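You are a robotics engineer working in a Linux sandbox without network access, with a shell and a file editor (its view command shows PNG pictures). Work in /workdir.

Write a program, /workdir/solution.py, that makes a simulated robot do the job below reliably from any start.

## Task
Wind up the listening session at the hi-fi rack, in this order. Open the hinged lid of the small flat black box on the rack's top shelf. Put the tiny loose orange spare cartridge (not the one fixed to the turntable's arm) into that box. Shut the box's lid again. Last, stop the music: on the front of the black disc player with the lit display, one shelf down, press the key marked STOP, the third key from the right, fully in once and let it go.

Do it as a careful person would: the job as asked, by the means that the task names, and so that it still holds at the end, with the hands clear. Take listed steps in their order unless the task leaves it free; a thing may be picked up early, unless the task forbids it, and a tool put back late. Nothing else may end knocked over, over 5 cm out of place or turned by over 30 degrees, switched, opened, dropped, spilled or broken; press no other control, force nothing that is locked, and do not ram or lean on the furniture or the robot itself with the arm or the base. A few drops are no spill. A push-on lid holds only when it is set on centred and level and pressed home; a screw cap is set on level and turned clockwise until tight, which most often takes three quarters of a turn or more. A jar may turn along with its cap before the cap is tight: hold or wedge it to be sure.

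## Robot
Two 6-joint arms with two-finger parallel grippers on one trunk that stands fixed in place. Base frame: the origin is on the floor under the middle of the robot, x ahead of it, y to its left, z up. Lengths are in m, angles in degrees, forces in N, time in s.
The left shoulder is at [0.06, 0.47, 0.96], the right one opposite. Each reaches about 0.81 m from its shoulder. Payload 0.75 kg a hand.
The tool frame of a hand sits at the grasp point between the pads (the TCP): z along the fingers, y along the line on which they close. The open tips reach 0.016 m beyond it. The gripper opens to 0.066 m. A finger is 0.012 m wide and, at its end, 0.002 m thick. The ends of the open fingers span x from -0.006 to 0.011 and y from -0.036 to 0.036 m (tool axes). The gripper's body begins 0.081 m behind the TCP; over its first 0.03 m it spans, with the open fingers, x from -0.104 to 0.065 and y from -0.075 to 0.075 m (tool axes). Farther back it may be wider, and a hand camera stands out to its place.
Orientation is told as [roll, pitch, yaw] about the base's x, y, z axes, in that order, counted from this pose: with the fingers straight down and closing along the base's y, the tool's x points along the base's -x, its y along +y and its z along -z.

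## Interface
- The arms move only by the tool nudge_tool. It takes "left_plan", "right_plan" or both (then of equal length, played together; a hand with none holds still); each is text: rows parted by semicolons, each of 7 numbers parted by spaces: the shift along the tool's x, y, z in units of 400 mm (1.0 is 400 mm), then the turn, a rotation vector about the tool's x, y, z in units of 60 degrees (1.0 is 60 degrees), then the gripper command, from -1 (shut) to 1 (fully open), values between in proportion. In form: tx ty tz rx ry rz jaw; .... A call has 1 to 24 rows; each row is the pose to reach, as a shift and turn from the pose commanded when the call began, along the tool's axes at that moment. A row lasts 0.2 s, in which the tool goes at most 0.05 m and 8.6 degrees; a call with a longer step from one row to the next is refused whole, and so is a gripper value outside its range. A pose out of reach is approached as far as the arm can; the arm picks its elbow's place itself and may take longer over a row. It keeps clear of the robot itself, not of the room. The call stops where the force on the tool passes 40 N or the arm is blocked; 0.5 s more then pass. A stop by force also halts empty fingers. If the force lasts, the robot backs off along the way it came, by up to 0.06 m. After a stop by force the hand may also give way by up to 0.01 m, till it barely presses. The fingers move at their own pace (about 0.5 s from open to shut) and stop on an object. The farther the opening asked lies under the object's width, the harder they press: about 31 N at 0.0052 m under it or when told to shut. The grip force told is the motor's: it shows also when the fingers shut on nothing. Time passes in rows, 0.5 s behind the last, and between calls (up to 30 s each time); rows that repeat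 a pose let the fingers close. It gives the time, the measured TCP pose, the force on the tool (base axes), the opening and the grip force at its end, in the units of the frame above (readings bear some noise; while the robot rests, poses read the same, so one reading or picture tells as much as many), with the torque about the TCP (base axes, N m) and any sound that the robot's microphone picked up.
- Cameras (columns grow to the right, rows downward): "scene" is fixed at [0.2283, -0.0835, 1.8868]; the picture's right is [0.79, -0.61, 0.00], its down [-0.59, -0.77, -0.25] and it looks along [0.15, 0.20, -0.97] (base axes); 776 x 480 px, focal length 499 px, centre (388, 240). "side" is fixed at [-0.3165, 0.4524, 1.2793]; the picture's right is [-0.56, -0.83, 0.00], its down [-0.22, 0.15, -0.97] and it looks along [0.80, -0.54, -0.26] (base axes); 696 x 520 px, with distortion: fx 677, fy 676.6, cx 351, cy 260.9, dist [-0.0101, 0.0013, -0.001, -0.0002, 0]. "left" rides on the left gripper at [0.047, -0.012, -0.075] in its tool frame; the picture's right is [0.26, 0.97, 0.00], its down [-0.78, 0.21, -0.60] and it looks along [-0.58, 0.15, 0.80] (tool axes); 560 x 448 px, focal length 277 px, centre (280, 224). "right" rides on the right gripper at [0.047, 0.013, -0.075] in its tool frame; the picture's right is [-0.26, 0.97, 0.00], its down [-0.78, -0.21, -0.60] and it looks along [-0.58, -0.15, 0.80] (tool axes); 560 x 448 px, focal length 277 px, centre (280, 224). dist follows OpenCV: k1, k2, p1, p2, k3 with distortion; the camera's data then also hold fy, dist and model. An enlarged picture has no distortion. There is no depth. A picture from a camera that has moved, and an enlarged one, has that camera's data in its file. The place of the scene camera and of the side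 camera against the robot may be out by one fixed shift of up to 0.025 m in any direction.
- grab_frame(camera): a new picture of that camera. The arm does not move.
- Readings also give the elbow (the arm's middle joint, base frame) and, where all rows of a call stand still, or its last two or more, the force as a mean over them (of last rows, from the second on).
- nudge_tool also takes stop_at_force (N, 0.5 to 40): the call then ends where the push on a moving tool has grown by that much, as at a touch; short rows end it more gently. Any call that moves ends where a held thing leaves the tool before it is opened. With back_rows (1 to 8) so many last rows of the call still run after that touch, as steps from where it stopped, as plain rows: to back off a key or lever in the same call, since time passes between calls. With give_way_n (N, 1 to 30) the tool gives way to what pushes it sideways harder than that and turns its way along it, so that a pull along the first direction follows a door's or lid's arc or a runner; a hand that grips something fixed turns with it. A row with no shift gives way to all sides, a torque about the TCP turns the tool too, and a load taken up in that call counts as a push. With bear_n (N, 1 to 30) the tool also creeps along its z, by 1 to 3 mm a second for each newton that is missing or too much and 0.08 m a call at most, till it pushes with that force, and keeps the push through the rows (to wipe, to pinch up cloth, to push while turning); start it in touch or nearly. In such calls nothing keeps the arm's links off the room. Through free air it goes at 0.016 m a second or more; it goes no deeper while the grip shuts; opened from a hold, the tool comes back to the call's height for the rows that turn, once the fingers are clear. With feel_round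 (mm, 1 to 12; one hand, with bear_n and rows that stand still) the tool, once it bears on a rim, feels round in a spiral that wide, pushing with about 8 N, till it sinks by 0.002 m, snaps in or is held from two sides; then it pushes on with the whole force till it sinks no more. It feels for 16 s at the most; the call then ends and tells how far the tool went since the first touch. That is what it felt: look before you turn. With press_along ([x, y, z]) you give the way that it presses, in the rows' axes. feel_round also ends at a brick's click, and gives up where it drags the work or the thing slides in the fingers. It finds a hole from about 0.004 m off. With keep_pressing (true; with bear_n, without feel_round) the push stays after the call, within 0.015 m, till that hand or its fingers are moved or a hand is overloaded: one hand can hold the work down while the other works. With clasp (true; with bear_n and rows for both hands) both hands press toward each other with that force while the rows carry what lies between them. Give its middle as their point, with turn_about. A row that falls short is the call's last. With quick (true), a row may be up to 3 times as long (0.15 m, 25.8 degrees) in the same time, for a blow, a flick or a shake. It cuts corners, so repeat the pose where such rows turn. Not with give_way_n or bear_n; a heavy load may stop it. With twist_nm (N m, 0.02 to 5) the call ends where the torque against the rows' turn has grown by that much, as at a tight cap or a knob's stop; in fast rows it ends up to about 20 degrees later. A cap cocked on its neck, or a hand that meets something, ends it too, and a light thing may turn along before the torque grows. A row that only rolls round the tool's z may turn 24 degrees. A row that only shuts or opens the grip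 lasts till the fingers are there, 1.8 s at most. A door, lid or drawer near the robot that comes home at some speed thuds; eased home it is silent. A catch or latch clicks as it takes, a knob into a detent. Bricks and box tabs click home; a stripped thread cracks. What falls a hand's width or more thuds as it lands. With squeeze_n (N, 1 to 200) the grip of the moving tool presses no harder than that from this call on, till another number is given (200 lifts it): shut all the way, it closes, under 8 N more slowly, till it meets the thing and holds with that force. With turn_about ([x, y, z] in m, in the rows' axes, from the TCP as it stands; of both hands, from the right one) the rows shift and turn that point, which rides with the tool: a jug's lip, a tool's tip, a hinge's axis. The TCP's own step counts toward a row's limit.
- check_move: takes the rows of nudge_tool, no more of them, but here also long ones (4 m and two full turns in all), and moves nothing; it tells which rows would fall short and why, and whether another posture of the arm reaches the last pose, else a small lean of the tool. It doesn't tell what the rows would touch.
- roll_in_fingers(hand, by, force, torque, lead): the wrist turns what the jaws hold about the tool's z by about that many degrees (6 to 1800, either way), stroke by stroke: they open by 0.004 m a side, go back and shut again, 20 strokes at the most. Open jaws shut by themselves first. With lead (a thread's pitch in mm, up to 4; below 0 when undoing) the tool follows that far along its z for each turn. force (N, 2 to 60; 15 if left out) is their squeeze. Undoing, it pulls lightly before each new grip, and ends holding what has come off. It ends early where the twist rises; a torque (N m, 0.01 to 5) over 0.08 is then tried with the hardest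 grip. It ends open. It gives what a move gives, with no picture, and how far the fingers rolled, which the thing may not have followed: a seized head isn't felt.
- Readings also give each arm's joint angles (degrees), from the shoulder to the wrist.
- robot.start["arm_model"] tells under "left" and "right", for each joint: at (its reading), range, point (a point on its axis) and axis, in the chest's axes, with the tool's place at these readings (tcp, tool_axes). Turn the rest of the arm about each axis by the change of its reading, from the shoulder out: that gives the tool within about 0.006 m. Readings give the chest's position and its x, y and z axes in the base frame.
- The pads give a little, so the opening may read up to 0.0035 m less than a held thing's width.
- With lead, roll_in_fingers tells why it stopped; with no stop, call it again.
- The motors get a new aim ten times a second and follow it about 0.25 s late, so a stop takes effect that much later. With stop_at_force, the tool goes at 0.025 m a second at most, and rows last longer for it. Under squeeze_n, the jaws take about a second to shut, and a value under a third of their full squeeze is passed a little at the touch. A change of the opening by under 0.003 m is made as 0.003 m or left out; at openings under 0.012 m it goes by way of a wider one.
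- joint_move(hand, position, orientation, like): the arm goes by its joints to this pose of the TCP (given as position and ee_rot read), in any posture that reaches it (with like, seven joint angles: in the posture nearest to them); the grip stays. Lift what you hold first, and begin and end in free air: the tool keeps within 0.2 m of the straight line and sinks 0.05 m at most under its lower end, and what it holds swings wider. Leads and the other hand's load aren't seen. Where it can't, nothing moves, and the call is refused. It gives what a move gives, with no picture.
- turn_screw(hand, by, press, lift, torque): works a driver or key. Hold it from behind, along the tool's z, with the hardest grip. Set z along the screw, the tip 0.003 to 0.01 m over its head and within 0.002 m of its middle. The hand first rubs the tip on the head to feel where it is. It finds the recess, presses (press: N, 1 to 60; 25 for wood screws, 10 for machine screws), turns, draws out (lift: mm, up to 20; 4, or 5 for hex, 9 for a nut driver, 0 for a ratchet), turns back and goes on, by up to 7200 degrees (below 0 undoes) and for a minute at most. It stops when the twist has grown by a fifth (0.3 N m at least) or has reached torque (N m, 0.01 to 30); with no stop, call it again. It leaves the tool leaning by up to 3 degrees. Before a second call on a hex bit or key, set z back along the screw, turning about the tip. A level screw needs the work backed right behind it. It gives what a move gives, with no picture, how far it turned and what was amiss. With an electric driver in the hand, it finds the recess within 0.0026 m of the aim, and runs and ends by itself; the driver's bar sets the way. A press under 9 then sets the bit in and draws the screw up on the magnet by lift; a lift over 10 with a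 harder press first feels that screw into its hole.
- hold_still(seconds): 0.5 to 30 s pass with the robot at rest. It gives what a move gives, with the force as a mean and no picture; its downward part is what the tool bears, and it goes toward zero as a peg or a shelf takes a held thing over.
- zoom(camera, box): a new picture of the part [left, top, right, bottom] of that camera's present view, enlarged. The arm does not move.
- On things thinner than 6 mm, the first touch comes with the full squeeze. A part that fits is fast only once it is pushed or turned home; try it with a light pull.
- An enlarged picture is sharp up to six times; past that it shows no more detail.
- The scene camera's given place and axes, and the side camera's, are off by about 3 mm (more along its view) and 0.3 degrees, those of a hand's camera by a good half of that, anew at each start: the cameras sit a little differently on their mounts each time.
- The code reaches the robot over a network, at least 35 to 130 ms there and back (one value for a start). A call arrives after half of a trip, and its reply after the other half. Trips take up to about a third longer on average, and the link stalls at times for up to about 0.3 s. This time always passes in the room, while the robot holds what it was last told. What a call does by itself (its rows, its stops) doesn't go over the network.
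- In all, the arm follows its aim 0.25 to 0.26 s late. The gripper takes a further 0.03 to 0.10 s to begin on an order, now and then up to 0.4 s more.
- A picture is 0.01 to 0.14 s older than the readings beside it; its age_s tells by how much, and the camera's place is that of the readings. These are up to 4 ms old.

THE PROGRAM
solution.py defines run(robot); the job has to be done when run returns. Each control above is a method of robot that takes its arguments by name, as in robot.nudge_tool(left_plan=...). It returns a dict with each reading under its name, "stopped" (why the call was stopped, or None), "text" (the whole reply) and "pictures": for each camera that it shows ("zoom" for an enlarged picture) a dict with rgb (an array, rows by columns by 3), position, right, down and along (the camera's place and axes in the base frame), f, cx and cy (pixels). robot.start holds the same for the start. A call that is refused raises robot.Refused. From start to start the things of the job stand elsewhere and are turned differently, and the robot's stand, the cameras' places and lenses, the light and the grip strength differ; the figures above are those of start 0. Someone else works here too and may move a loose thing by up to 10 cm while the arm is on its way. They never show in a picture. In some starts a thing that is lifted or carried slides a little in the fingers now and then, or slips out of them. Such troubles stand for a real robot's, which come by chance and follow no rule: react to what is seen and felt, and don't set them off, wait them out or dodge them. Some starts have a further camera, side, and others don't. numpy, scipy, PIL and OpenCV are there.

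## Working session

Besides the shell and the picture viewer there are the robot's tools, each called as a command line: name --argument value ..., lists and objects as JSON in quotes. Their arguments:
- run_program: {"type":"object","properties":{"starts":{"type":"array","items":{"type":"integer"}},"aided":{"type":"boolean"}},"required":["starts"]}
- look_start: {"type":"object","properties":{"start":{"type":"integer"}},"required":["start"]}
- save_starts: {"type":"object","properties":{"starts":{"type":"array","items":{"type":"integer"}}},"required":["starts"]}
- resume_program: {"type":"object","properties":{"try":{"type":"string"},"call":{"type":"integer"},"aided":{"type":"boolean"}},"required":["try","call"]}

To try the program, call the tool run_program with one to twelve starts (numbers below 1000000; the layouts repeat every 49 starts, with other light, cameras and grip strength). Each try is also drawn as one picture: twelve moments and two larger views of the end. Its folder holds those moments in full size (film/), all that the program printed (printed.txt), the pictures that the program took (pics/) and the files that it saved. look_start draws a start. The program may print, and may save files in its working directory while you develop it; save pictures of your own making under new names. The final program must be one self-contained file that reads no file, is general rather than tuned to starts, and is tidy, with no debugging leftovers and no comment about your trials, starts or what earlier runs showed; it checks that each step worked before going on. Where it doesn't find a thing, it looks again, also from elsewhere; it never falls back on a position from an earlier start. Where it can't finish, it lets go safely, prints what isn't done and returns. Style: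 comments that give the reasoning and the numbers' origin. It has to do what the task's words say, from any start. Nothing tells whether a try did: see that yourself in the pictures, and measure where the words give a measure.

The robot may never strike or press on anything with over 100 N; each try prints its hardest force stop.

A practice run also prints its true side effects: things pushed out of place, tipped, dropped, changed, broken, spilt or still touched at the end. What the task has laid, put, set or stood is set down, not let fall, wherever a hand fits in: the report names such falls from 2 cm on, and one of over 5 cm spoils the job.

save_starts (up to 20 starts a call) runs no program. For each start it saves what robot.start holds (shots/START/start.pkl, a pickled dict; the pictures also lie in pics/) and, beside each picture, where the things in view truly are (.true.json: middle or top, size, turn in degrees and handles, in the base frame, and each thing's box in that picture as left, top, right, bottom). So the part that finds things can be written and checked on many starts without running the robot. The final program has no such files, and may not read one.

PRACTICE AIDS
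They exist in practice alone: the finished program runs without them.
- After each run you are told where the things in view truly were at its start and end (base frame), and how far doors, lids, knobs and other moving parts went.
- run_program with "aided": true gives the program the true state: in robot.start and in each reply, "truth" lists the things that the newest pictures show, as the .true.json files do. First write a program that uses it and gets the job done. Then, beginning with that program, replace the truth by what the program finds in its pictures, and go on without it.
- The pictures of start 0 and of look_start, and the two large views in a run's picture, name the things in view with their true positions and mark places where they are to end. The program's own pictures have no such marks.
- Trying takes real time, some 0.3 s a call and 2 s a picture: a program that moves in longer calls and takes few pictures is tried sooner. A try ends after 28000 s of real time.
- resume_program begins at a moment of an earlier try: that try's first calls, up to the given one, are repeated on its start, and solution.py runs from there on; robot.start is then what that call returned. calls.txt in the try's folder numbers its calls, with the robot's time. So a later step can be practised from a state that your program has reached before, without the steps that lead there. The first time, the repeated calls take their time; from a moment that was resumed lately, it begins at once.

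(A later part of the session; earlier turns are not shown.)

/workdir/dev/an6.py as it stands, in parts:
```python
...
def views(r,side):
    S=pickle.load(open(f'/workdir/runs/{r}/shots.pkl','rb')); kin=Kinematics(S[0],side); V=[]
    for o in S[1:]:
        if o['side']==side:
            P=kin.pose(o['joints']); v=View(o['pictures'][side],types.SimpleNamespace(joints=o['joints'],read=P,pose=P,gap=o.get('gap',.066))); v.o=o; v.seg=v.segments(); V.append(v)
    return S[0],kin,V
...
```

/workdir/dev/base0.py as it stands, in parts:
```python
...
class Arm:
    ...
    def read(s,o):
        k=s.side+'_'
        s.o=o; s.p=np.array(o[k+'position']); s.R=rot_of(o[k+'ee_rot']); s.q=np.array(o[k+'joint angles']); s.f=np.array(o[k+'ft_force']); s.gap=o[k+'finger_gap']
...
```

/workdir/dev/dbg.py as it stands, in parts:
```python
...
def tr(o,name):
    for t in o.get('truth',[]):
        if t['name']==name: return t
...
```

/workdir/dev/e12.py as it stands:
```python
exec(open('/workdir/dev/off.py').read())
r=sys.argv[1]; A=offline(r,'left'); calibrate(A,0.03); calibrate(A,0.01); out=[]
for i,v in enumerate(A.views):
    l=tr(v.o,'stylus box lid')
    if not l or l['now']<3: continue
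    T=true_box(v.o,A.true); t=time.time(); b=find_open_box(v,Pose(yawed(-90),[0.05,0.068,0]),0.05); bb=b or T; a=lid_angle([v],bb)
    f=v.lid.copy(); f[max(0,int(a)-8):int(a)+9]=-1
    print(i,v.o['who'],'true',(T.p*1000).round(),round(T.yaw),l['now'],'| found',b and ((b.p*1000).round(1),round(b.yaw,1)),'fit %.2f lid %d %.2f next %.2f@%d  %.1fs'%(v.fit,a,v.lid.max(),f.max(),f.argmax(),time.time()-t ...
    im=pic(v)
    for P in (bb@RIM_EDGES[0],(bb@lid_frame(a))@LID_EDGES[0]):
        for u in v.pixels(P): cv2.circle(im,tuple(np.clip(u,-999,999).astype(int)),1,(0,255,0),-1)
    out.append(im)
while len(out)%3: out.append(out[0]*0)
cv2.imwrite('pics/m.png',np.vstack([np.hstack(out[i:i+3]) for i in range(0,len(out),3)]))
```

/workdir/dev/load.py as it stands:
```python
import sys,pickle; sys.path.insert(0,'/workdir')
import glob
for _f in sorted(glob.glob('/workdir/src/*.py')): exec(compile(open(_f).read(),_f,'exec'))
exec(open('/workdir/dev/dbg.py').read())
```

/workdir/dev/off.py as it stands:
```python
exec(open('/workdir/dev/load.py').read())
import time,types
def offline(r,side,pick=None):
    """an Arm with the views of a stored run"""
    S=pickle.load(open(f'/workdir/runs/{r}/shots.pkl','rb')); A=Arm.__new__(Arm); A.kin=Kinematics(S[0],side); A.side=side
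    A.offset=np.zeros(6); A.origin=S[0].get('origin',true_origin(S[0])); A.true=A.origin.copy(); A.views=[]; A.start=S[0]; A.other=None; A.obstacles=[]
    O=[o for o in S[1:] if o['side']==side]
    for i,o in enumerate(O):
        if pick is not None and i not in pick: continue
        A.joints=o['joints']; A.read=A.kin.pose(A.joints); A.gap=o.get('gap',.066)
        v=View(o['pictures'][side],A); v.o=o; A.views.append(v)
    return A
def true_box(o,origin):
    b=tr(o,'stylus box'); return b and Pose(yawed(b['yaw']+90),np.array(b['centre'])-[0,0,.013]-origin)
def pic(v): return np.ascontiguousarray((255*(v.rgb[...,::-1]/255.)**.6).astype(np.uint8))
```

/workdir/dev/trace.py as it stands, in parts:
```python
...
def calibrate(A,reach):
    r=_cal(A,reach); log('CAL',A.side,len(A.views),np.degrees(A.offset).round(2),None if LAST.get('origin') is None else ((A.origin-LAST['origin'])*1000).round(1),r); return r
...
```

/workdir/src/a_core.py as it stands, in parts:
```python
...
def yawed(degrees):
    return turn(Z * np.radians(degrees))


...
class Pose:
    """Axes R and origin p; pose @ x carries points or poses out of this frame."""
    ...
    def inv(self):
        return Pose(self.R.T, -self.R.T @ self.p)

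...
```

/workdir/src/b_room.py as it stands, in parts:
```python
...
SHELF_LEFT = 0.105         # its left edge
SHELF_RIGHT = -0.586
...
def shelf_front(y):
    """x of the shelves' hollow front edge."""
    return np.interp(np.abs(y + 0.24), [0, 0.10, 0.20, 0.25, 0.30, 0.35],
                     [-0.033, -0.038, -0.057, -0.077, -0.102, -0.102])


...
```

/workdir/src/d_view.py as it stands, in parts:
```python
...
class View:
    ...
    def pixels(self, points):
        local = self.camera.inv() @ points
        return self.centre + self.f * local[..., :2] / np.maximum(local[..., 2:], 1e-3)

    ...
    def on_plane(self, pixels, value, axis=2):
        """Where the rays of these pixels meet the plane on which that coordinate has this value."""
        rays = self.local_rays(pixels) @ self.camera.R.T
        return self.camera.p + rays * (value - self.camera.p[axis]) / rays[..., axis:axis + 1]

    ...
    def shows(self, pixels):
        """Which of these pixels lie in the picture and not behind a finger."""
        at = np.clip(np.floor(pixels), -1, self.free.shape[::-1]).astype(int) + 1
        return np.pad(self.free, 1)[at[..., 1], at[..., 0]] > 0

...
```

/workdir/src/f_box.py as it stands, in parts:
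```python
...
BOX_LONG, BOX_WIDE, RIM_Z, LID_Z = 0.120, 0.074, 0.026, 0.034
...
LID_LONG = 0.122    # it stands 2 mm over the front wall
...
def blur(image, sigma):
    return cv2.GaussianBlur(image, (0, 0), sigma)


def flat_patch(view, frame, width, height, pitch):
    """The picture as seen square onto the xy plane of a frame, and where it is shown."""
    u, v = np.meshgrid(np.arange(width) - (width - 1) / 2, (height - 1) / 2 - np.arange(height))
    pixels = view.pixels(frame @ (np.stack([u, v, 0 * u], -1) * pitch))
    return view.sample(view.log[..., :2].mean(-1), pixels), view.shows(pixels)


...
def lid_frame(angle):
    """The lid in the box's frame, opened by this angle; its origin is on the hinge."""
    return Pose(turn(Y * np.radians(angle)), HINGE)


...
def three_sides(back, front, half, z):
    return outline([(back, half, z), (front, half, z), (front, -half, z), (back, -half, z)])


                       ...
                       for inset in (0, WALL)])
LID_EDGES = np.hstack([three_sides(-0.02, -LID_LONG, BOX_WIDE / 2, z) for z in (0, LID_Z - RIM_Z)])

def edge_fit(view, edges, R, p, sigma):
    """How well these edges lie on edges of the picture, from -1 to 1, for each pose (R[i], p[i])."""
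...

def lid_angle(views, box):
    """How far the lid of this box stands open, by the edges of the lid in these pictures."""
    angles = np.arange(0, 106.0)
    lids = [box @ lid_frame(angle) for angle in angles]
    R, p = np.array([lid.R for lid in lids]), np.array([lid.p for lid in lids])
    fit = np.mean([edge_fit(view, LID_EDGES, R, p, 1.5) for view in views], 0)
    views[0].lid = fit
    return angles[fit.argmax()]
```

View /workdir/pics/m.png

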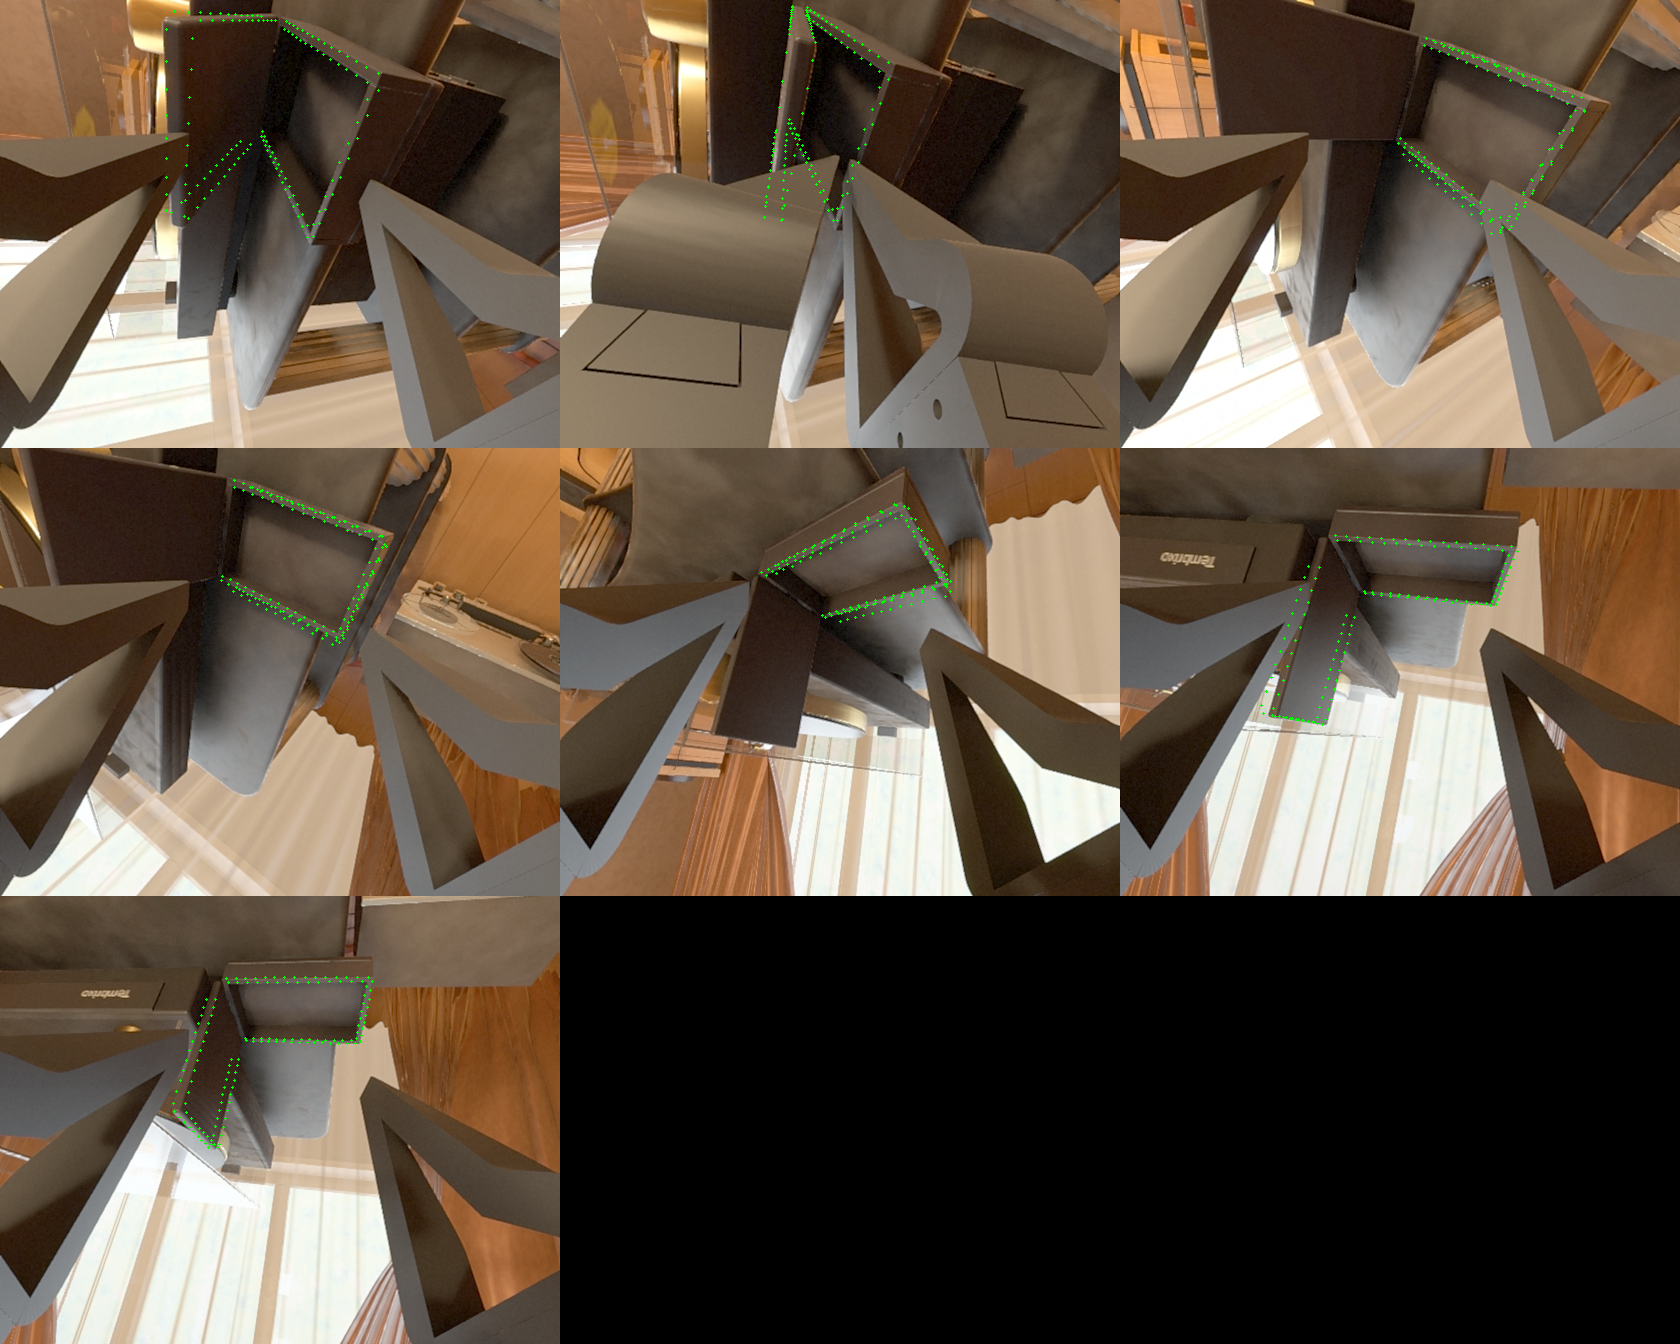

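```bash
cd /workdir; python3 - <<'E'
s=open('src/f_box.py').read()
a=s.index('def lid_angle')
s=s[:a]+'''def lid_angle(view, box):
    """How far the lid of this box stands open, by the face of it that the camera sees; 0 if nothing fits."""
    angles = np.arange(6, 106.0)    # under 6 degrees its edges can't be told from the rim's
    lids = [box @ lid_frame(angle) for angle in angles]
    R, p = np.array([lid.R for lid in lids]), np.array([lid.p for lid in lids])
    inner, outer = (edge_fit(view, edges, R, p, 2) for edges in LID_EDGES)
    fit = np.where([(lid.inv() @ view.camera.p)[2] < 0.004 for lid in lids], inner, outer)
    view.lid = np.r_[np.zeros(6), fit]
    return angles[fit.argmax()] if fit.max() > 0.35 else 0
'''
s=s.replace("LID_EDGES = np.hstack([three_sides(-0.02, -LID_LONG, BOX_WIDE / 2, z) for z in (0, LID_Z - RIM_Z)])","LID_EDGES = [three_sides(-0.03, -LID_LONG, BOX_WIDE / 2, z) for z in (0, LID_Z - RIM_Z)]")
open('src/f_box.py','w').write(s)
E
sed -i 's/lid_angle(\[v\],bb)/lid_angle(v,bb)/; s/@LID_EDGES\[0\]/@LID_EDGES[0][0]/' dev/e12.py; python3 dev/e12.py 020_start5
cat > dev/e13.py <<'E'
exec(open('/workdir/dev/off.py').read())
out=[]
for r in ('019_start3','019_start29'):
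    A=offline(r,'right'); calibrate(A,0.03); print(r,np.degrees(A.offset).round(2),(A.origin-A.true)*1000)
    for i,v in enumerate(A.views):
        c=tr(v.o,'spare cartridge')
        if not c: continue
        u=v.pixels(np.array(c['centre'])-A.true).astype(int)
        if not(40<u[0]<520 and 0<u[1]<408): continue
        im=np.pad(v.rgb,((50,50),(50,50),(0,0)))[u[1]:u[1]+100,u[0]:u[0]+100]; out.append(cv2.resize(im[...,::-1],None,fx=2.6,fy=2.6,interpolation=cv2.INTER_CUBIC))
        print(i,c['yaw'],[tuple(int(x) for x in v.rgb[u[1]+k,u[0]]) for k in (-4,0,4)])
while len(out)%6: out.append(out[0]*0)
cv2.imwrite('pics/m.png',np.vstack([np.hstack(out[i:i+6]) for i in range(0,len(out),6)]))
E
python3 dev/e13.py
```

```text
13 probe:790 true [51. 75.  1.] -93 26.8 | found (array([54.5, 70. , -0. ]), np.float64(-92.5)) fit 0.82 lid 28 0.57 next 0.41@6  0.4s
14 probe:791 true [53. 71.  0.] -92 12.2 | found (array([54., 66., -0.]), np.float64(-93.5)) fit 0.44 lid 13 0.67 next 0.14@60  0.3s
15 probe:797 true [55. 67.  0.] -90 90.0 | found (array([57., 65., -0.]), np.float64(-90.0)) fit 0.72 lid 97 0.68 next 0.52@88  0.3s
16 probe:800 true [55. 67.  0.] -90 90.0 | found (array([57., 66., -0.]), np.float64(-90.0)) fit 0.79 lid 8 0.64 next 0.54@90  0.3s
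17 probe:800 true [55. 67.  0.] -90 90.0 | found (array([57. , 66.5, -0. ]), np.float64(-89.5)) fit 0.83 lid 34 0.65 next 0.56@93  0.3s
18 probe:800 true [55. 67.  0.] -90 90.0 | found (array([57., 67., -0.]), np.float64(-90.0)) fit 0.87 lid 92 0.52 next 0.20@50  0.3s
19 probe:800 true [55. 67.  0.] -90 90.0 | found (array([56. , 66.5, -0. ]), np.float64(-90.5)) fit 0.85 lid 90 0.78 next 0.56@67  0.3s
019_start3 [-0.54 -0.2  -0.2   1.38 -0.28 -1.26] [1.  1.5 2.5]
0 14.0 [(213, 58, 17), (214, 55, 18), (208, 55, 16)]
1 14.0 [(255, 86, 43), (210, 51, 11), (199, 44, 7)]
2 14.0 [(198, 48, 4), (189, 47, 15), (173, 38, 11)]
3 14.0 [(176, 42, 4), (177, 45, 4), (173, 41, 2)]
4 14.0 [(172, 36, 0), (175, 37, 1), (172, 35, 0)]
5 14.0 [(171, 36, 1), (174, 38, 1), (178, 39, 0)]
6 14.0 [(167, 37, 3), (167, 40, 5), (170, 39, 3)]
7 14.0 [(163, 37, 5), (167, 36, 0), (170, 37, 3)]
9 14.0 [(229, 71, 33), (207, 51, 13), (207, 54, 18)]
019_start29 [ 0.11  0.07  0.07 -0.27 -1.73 -4.84] [ 6.   4.5 -2.5]
0 -12.0 [(235, 71, 30), (207, 50, 9), (199, 48, 9)]
2 -12.0 [(218, 52, 3), (224, 51, 6), (204, 49, 14)]
3 -12.0 [(150, 34, 3), (166, 37, 3), (174, 40, 4)]
5 -12.0 [(211, 50, 6), (222, 53, 5), (230, 55, 5)]
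6 -12.0 [(153, 34, 3), (158, 35, 3), (162, 36, 3)]
7 -12.0 [(103, 25, 7), (122, 24, 2), (137, 27, 2)]
12 -12.0 [(252, 81, 39), (217, 53, 12), (208, 50, 10)]
```

View /workdir/pics/m.png

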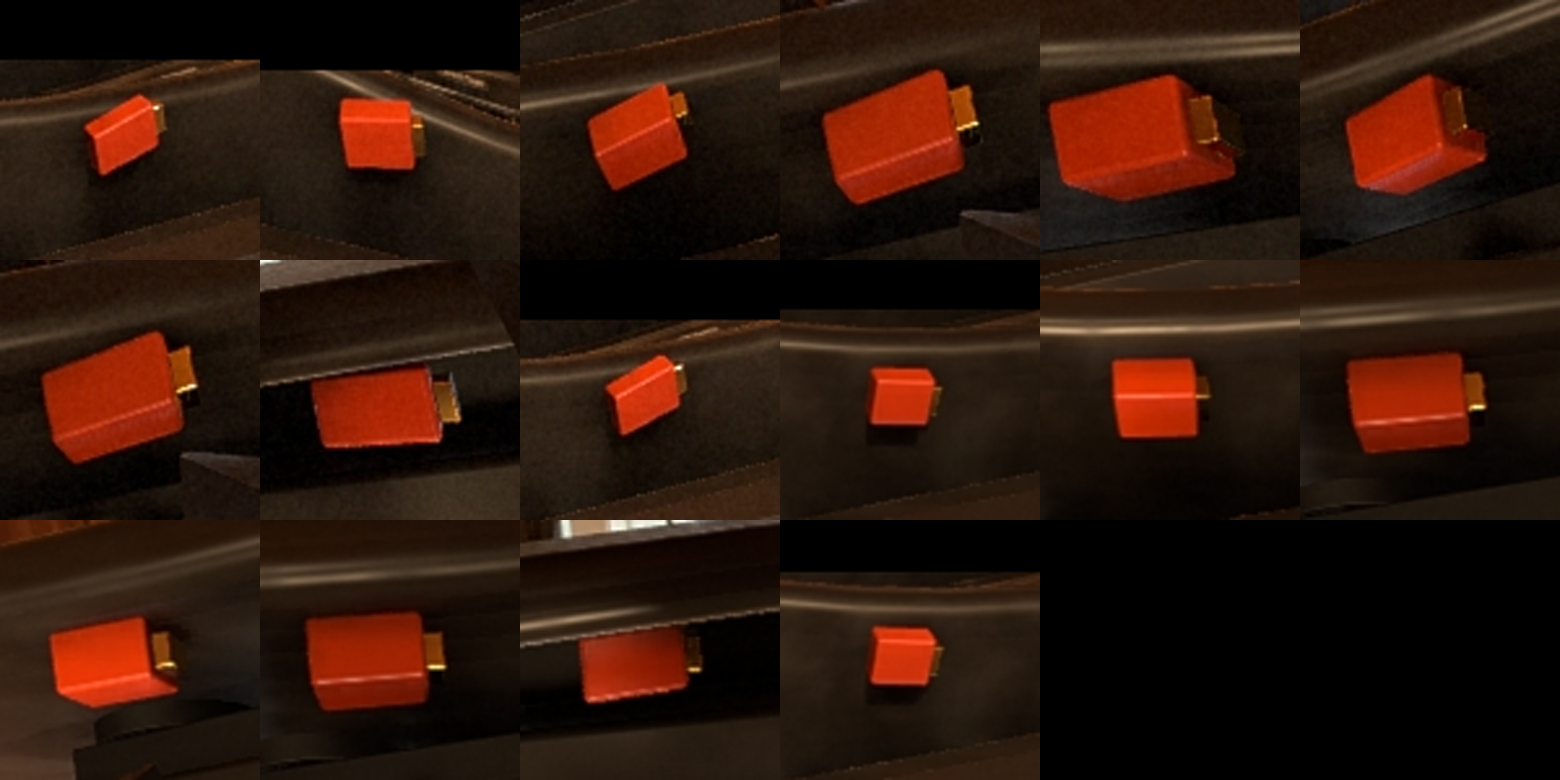

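```bash
cd /workdir; cat > src/g_things.py <<'E'


# ---------------------------------------------------------------- finding the cartridge

CARTRIDGE = np.array([0.024, 0.016, 0.015])    # its orange body; a gold stub adds 4 mm at one end
CORNERS = np.array([[x, y, z] for x in (-0.5, 0.5) for y in (-0.5, 0.5) for z in (-0.5, 0.5)])


def orange_blobs(view):
    """Outlines of the deep orange patches (red is about 4 times green), which wood and brass are not."""
    red, green, blue = np.moveaxis(blur(view.rgb.astype(np.float32), 0.7), -1, 0)
    orange = red - 1.5 * green - 0.5 * blue
    count, labels, stats, _ = cv2.connectedComponentsWithStats(np.uint8((orange > 20) & (orange > 0.25 * red)))
    for i in range(1, count):
        if 25 < stats[i, cv2.CC_STAT_AREA] < 12000:
            rows, columns = np.nonzero((labels == i) & (orange > 0.45 * np.median(orange[labels == i])))
            yield cv2.convexHull(np.c_[columns, rows].astype(np.int32))[:, 0] + 0.5


def fit_cartridge(view, blob, floor):
    """The pose of a block on this floor whose silhouette is the blob, and the misfit (m)."""
    spokes = np.array([np.cos(np.arange(24) * np.pi / 12), np.sin(np.arange(24) * np.pi / 12)])
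    extent = (blob @ spokes).max(0) + 0.3
    middle = view.on_plane((blob.min(0) + blob.max(0)) / 2, floor + CARTRIDGE[2] / 2)
    scale = np.linalg.norm(middle - view.camera.p) / view.f

    def misfit(x):    # edges are good to 1.5 px, the camera's height to 3 mm
        block = Pose(yawed(x[3]), middle + x[:3] * 0.001) @ (CORNERS * (CARTRIDGE - 0.0007))
        return np.r_[((view.pixels(block) @ spokes).max(0) - extent) / 1.5, x[2] / 3]

    fit = min((least_squares(misfit, [0, 0, 0, yaw], x_scale=[1, 1, 1, 5], max_nfev=15) for yaw in (0, 45, 90, 135)),
              key=lambda fit: fit.cost)
    return Pose(yawed(fit.x[3]), middle + fit.x[:3] * 0.001), np.sqrt(2 * fit.cost / 24) * 1.5 * scale


def find_cartridge(view, floor=0.0):
    """The cartridge where it lies in the open on the top shelf, or None.

    The one on the tone arm, the curtains and the floor drop out: their rays don't end on the bare shelf.
    """
    fits = []
    for blob in orange_blobs(view):
        x, y, _ = place = view.on_plane(blob.mean(0), floor + CARTRIDGE[2] / 2)
        ahead = (view.camera.inv() @ place)[2] > 0.03
        on_shelf = shelf_front(y) - 0.01 < x < 0.4 and SHELF_RIGHT < y < SHELF_LEFT + 0.02
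        if ahead and on_shelf and (x < 0.03 or not -0.48 < y < 0) and view.shows(blob + 3 * np.sign(blob - blob.mean(0))).all():
            fits.append(fit_cartridge(view, blob, floor))
    pose, misfit = min(fits, key=lambda fit: fit[1], default=(None, 1))
    view.fits = fits
    return pose if misfit < 0.001 else None
E
cat > dev/e13.py <<'E'
exec(open('/workdir/dev/off.py').read())
for r,side in [a.split(':') for a in sys.argv[1:]]:
    A=offline(r,side); calibrate(A,0.03); print(r,np.degrees(A.offset).round(2),(A.origin-A.true)*1000)
    for i,v in enumerate(A.views):
        c=tr(v.o,'spare cartridge'); t=time.time(); P=find_cartridge(v); s=''
        if c and v.fits:
            Q,m=min(v.fits,key=lambda f:f[1]); s='err %s yaw %d d %.2f'%(((Q.p-np.array(c['centre'])+A.true)*1000).round(1),(Q.yaw-c['yaw'])%180-90,np.linalg.norm(Q.p-v.camera.p))
        if c or v.fits: print(' ',i,'seen' if c else '-','FOUND' if P else 'no',s,[round(f[1]*1000,2) for f in v.fits],'%.1fs'%(time.time()-t))
E
python3 dev/e13.py 019_start3:right 019_start29:right 020_start5:left 023_start2:left
```

```text
019_start3 [-0.54 -0.2  -0.2   1.38 -0.28 -1.26] [1.  1.5 2.5]
  0 seen FOUND err [ 1.1 -3.6 -0.5] yaw -1 d 0.38 [np.float64(0.69)] 0.0s
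  1 seen FOUND err [ 2.2 -4.6 -0.4] yaw 0 d 0.33 [np.float64(0.62)] 0.0s
  2 seen no err [ 1.  -3.7  0.2] yaw -5 d 0.25 [np.float64(1.01)] 0.0s
  3 seen FOUND err [-1.1 -3.6  1.6] yaw -13 d 0.16 [np.float64(0.92)] 0.1s
  4 seen FOUND err [ 5.8 -6.8 -0.9] yaw -4 d 0.17 [np.float64(0.66)] 0.0s
  5 seen FOUND err [ 5.1 -6.7 -1.4] yaw -9 d 0.17 [np.float64(0.59)] 0.1s
  6 seen no  [] 0.0s
  7 seen FOUND err [20.  -1.6  6.9] yaw 16 d 0.20 [np.float64(0.54)] 0.0s
  8 seen no  [] 0.0s
  9 seen FOUND err [-0.  -3.5  0.1] yaw 0 d 0.38 [np.float64(0.47)] 0.0s
019_start29 [ 0.11  0.07  0.07 -0.27 -1.73 -4.84] [ 6.   4.5 -2.5]
  0 seen FOUND err [ 1.2 -3.9 -0.2] yaw 0 d 0.37 [np.float64(0.61)] 0.0s
  1 seen no  [] 0.0s
  2 seen FOUND err [ 3.  -5.1 -1. ] yaw 0 d 0.25 [np.float64(0.47)] 0.0s
  3 seen FOUND err [ 1.6 -4.9  1.4] yaw -16 d 0.17 [np.float64(0.75)] 0.1s
  4 seen no  [] 0.0s
  5 seen FOUND err [  8.4 -12.2  -1.7] yaw -5 d 0.20 [np.float64(0.57)] 0.1s
  6 seen FOUND err [ 1.5 -5.1  0.9] yaw -15 d 0.17 [np.float64(0.78)] 0.1s
  7 seen FOUND err [21.1 -9.2  6.6] yaw -25 d 0.21 [np.float64(0.5)] 0.0s
  8 seen no  [] 0.0s
  9 seen no  [] 0.0s
  10 seen no  [] 0.0s
  11 seen no  [] 0.0s
  12 seen FOUND err [ 1.  -4.   0.2] yaw 0 d 0.37 [np.float64(0.6)] 0.0s
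020_start5 [-0.7   0.02  0.02  2.02  1.07 -2.41] [-5.5 -1.  -3.5]
  0 seen no err [181.3 390.1  -2.4] yaw 43 d 0.48 [np.float64(2.55)] 0.1s
  1 seen no err [194.6 383.9  15.5] yaw 28 d 0.46 [np.float64(8.84)] 0.1s
  2 seen no err [-90.2 363.6  90. ] yaw 26 d 0.11 [np.float64(11.66)] 0.1s
  3 seen no  [] 0.0s
  4 seen no err [-2.3  3.5  1.6] yaw -27 d 0.50 [np.float64(1.04)] 0.1s
  5 seen no err [-36.8 198.2   1.8] yaw -85 d 0.37 [np.float64(7.32), np.float64(8.53), np.float64(1.97), np.float64(5.31)] 0.1s
  6 seen no  [] 0.0s
  7 seen no err [ 82.6 398.3 -40.9] yaw 66 d 0.33 [np.float64(9.97)] 0.1s
  8 seen no err [ 143.3  397.7 -114.7] yaw 40 d 0.27 [np.float64(8.51)] 0.0s
  9 seen no  [] 0.0s
  10 seen no  [] 0.0s
  11 seen no  [] 0.0s
  12 seen no  [] 0.0s
  13 seen no  [] 0.0s
  14 seen no  [] 0.0s
  15 seen no  [] 0.0s
  16 seen no  [] 0.0s
  17 seen no  [] 0.0s
  18 seen no  [] 0.0s
  19 seen no  [] 0.0s
023_start2 [-1.05  0.31  0.31  2.35 -2.76  1.38] [13.  -1.5 -7. ]
  0 seen no  [] 0.0s
  1 seen FOUND err [-1.  -1.8  0.9] yaw -5 d 0.36 [np.float64(0.83), np.float64(10.19)] 0.1s
  2 seen no err [ 1.  -7.2  2.6] yaw -6 d 0.39 [np.float64(1.25), np.float64(11.14), np.float64(12.03)] 0.1s
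  3 seen no  [] 0.0s
  4 seen no err [-2.3 -1.9  2.2] yaw -23 d 0.49 [np.float64(1.24)] 0.1s
  5 seen no err [ -9.5 -16.9  -2. ] yaw -88 d 0.54 [np.float64(1.64)] 0.1s
  6 seen no  [] 0.0s
  7 seen no err [ 82.  396.7 -41.1] yaw 52 d 0.33 [np.float64(9.93)] 0.1s
```

```bash
cd /workdir; cat > dev/e14.py <<'E'
exec(open('/workdir/dev/off.py').read())
D=[]
spokes=np.array([np.cos(np.arange(24)*np.pi/12),np.sin(np.arange(24)*np.pi/12)])
for r,pick in (('019_start3',(0,1,2,3,4,5,9)),('019_start29',(0,2,3,5,6,12))):
    A=offline(r,'right'); calibrate(A,0.03)
    for i in pick:
        v=A.views[i]; c=tr(v.o,'spare cartridge'); p=np.array(c['centre'])-A.true; u=v.pixels(p)
        b=min(orange_blobs(v),key=lambda b:np.linalg.norm(b.mean(0)-u)); D.append((v,(b@spokes).max(0),p,c['yaw']+90))
def res(x):
    o=[]
    for k,(v,e,p,yaw) in enumerate(D):
        d=x[5+3*k:8+3*k]; dist=np.linalg.norm(p-v.camera.p)
        B=Pose(yawed(yaw),p+d*.001)@(CORNERS*(x[:3]-2*x[3])*.001)
        o+=list((v.pixels(B)@spokes).max(0)+x[3]*.001*v.f/dist+x[4]-e)+[d[2]/3,d[0]/10,d[1]/10]
    return np.array(o)
f=least_squares(res,np.r_[24,16,15,.5,0,np.zeros(3*len(D))]); print(f.x[:5],f.x[5:].reshape(-1,3).round(1),res(f.x).reshape(len(D),-1).std(1))
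E
python3 dev/e14.py
```

```text
[25.6032 18.9831 16.2548  3.586   0.3075] [[  0.9  -3.6   0. ]
 [  1.7  -4.7   0.7]
 [ -0.5  -3.8   1.6]
 [ -4.1  -3.7   2.6]
 [ -1.9  -4.8   1.8]
 [  6.9  -7.6  -2.4]
 [ -0.4  -3.7   1.1]
 [  1.5  -3.7  -1.2]
 [  2.2  -5.   -0.4]
 [  0.7  -4.7   1.6]
 [  9.5 -13.4  -2.4]
 [  1.   -4.9   0.9]
 [  1.2  -3.8  -0.5]] [0.3427 0.2788 0.6487 1.1787 1.3406 1.2508 0.2718 0.3213 0.2602 0.6852 0.9252 0.6648 0.3365]
```

```bash
cd /workdir; cat >> dev/e14.py <<'E'
out=[]
for k,(v,e,p,yaw) in enumerate(D):
    if np.linalg.norm(p-v.camera.p)>0.26: continue
    u=v.pixels(p).astype(int); K=4
    im=cv2.resize(np.pad(v.rgb,((50,50),(50,50),(0,0)))[u[1]:u[1]+100,u[0]:u[0]+100][...,::-1],None,fx=K,fy=K,interpolation=cv2.INTER_CUBIC)
    b=min(orange_blobs(v),key=lambda b:np.linalg.norm(b.mean(0)-u))
    cv2.polylines(im,[((b-u+50)*K).astype(np.int32)],True,(0,255,0))
    for c in v.pixels(Pose(yawed(yaw),p+f.x[5+3*k:8+3*k]*.001)@(CORNERS*CARTRIDGE)): cv2.circle(im,tuple(((c-u+50)*K).astype(int)),3,(255,255,0),-1)
    out.append(im)
while len(out)%4: out.append(out[0]*0)
cv2.imwrite('pics/m.png',np.vstack([np.hstack(out[i:i+4]) for i in range(0,len(out),4)]))
E
python3 dev/e14.py >/dev/null
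```

```text
(no output)
```

View /workdir/pics/m.png

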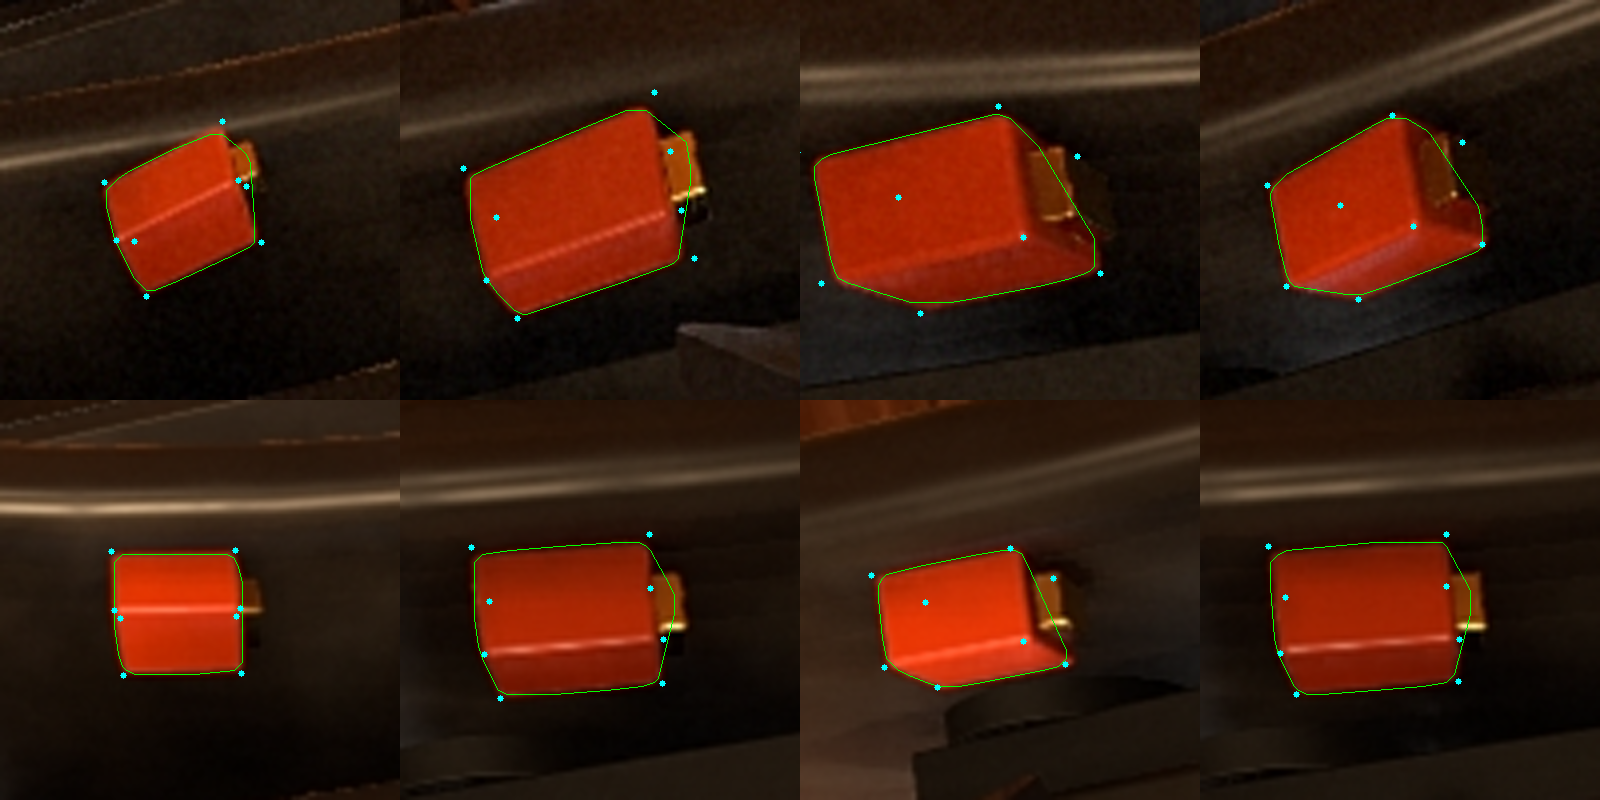

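```bash
cd /workdir; python3 - <<'E'
s=open('src/g_things.py').read()
a=s.index('    red, green, blue = np.moveaxis(blur'); b=s.index('def fit_cartridge')
s=s[:a]+'''    red, green, _ = np.moveaxis(blur(view.rgb.astype(np.float32), 0.7), -1, 0)
    orange = cv2.morphologyEx(red - 2.1 * green, cv2.MORPH_CLOSE, np.ones((3, 3), np.uint8))
    count, labels, stats, _ = cv2.connectedComponentsWithStats(np.uint8((orange > 15) & (orange > 0.15 * red)))
    for i in range(1, count):
        if 25 < stats[i, cv2.CC_STAT_AREA] < 12000:
            rows, columns = np.nonzero((labels == i) & (orange > 0.4 * np.median(orange[labels == i])))
            yield cv2.convexHull(np.c_[columns, rows].astype(np.int32))[:, 0] + 0.5


'''+s[b:]
s=s.replace('''    def misfit(x):    # edges are good to 1.5 px, the camera's height to 3 mm
        block = Pose(yawed(x[3]), middle + x[:3] * 0.001) @ (CORNERS * (CARTRIDGE - 0.0007))
        return np.r_[((view.pixels(block) @ spokes).max(0) - extent) / 1.5, x[2] / 3]

    fit = min((least_squares(misfit, [0, 0, 0, yaw], x_scale=[1, 1, 1, 5], max_nfev=15) for yaw in (0, 45, 90, 135)),
              key=lambda fit: fit.cost)
    return Pose(yawed(fit.x[3]), middle + fit.x[:3] * 0.001), np.sqrt(2 * fit.cost / 24) * 1.5 * scale
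''','''    def misfit(x):    # edges are good to 1 px, the camera's height to 2 mm
        block = Pose(yawed(x[3]), middle + x[:3] * 0.001) @ (CORNERS * (CARTRIDGE - 0.001))    # less its rounding
        return np.r_[(view.pixels(block) @ spokes).max(0) - extent, x[2] / 2]

    fit = min((least_squares(misfit, [0, 0, 0, yaw], x_scale=[1, 1, 1, 5], loss="soft_l1", f_scale=0.7, max_nfev=20)
               for yaw in (0, 45, 90, 135)), key=lambda fit: fit.cost)
    return Pose(yawed(fit.x[3]), middle + fit.x[:3] * 0.001), np.abs(fit.fun).mean() * scale + abs(fit.x[2]) * 1e-4
''').replace("max(0) + 0.3","max(0) + 0.2").replace("misfit < 0.001 ","misfit < 0.0013 ")
open('src/g_things.py','w').write(s)
E
sed -i 's/round(f\[1\]\*1000,2)/float(round(f[1]*1000,2))/; s/if c or v.fits:/if v.fits:/' dev/e13.py; python3 dev/e13.py 019_start3:right 019_start29:right 020_start5:left 023_start2:left; python3 dev/e14.py | head -1
cat > dev/e15.py <<'E'
exec(open('/workdir/dev/off.py').read())
out=[]; KEY=Pose(np.array([[0,0,-1],[-1,0,0],[0,1,0.]]),[0.018,-0.352,-0.185])
for r in ('019_start3','019_start29'):
    A=offline(r,'right'); calibrate(A,0.03)
    for i,v in enumerate(A.views):
        if v.camera.p[2]>0.0: continue
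        im,sh=flat_patch(v,KEY,800,260,0.00025); print(r,i,v.camera.p.round(3),sh.mean())
        im=np.clip((im-2.7)*95,0,255).astype(np.uint8); cv2.drawMarker(im,(400,130),255); out.append(im)
while len(out)%2: out.append(out[0]*0)
cv2.imwrite('pics/m.png',np.vstack([np.hstack(out[i:i+2]) for i in range(0,len(out),2)]))
E
python3 dev/e15.py
```

```text
019_start3 [-0.54 -0.2  -0.2   1.38 -0.28 -1.26] [1.  1.5 2.5]
  0 seen FOUND err [ 1.  -3.9  0.2] yaw 3 d 0.38 [0.53] 0.0s
  1 seen FOUND err [ 2.3 -4.7  0.1] yaw -1 d 0.33 [0.59] 0.0s
  2 seen FOUND err [ 0.5 -4.2  0.9] yaw -2 d 0.24 [0.53] 0.0s
  3 seen FOUND err [-1.  -4.1  1.6] yaw 0 d 0.16 [0.41] 0.0s
  4 seen FOUND err [ 1.1 -5.1  0.9] yaw -2 d 0.16 [0.44] 0.0s
  5 seen FOUND err [ 0.4 -4.4  0.3] yaw -5 d 0.16 [0.36] 0.0s
  7 seen FOUND err [11.7 -2.5  4.9] yaw 6 d 0.19 [0.75] 0.0s
  9 seen FOUND err [-0.  -3.9  0.9] yaw 4 d 0.38 [0.38] 0.0s
019_start29 [ 0.11  0.07  0.07 -0.27 -1.73 -4.84] [ 6.   4.5 -2.5]
  0 seen FOUND err [ 1.1 -4.3  0.5] yaw 3 d 0.37 [0.45] 0.0s
  2 seen FOUND err [ 1.7 -4.9  0.4] yaw 1 d 0.25 [0.43] 0.1s
  3 seen FOUND err [-0.9 -4.4  2.7] yaw 1 d 0.17 [0.55] 0.1s
  5 seen FOUND err [ 5.1 -9.3 -0.3] yaw -4 d 0.20 [0.47] 0.0s
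  6 seen FOUND err [-1.5 -4.3  2.3] yaw 1 d 0.17 [0.51, 8.62] 0.1s
  7 seen FOUND err [16.8 -8.1  5.8] yaw -26 d 0.20 [0.81] 0.1s
  12 seen FOUND err [ 1.  -4.3  0.9] yaw 3 d 0.37 [0.44] 0.0s
020_start5 [-0.7   0.02  0.02  2.02  1.07 -2.41] [-5.5 -1.  -3.5]
  2 seen no err [ 90.8 415.7 -89.6] yaw 27 d 0.37 [13.47, 22.11] 0.1s
  4 seen FOUND err [-1.7  1.7  0.8] yaw -27 d 0.51 [0.87] 0.0s
  7 seen no err [ 159.5  401.9 -158.4] yaw 28 d 0.47 [23.67] 0.1s
  8 seen no err [ 255.7  399.7 -295.7] yaw 1 d 0.48 [34.5] 0.1s
023_start2 [-1.05  0.31  0.31  2.35 -2.76  1.38] [13.  -1.5 -7. ]
  1 seen FOUND err [-1.  -1.6  1.2] yaw -3 d 0.36 [0.75] 0.0s
  2 seen FOUND err [-0.6 -4.1  3.9] yaw -4 d 0.39 [1.29, 39.81, 20.37] 0.1s
  4 seen FOUND err [-1.6 -3.2  1.6] yaw 33 d 0.49 [0.96] 0.0s
  5 seen no err [-10.2 -25.4  -5.2] yaw -89 d 0.55 [2.05] 0.0s
  7 seen no err [ 160.3  400.9 -162.1] yaw 28 d 0.47 [23.63] 0.1s
[24.8368 18.4997 15.8671  2.7446  0.1721] [[  1.1  -3.6  -0.2]
019_start3 7 [-0.199 -0.343 -0.027] 1.0
019_start3 8 [-0.183 -0.344 -0.114] 0.9620144230769231
019_start29 7 [-0.208 -0.345 -0.023] 1.0
019_start29 8 [-0.194 -0.346 -0.112] 0.9332259615384615
019_start29 9 [-0.176 -0.365 -0.161] 0.7683846153846153
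019_start29 10 [-0.158 -0.309 -0.136] 0.8438413461538462
019_start29 11 [-0.164 -0.39  -0.146] 0.9711153846153846
```

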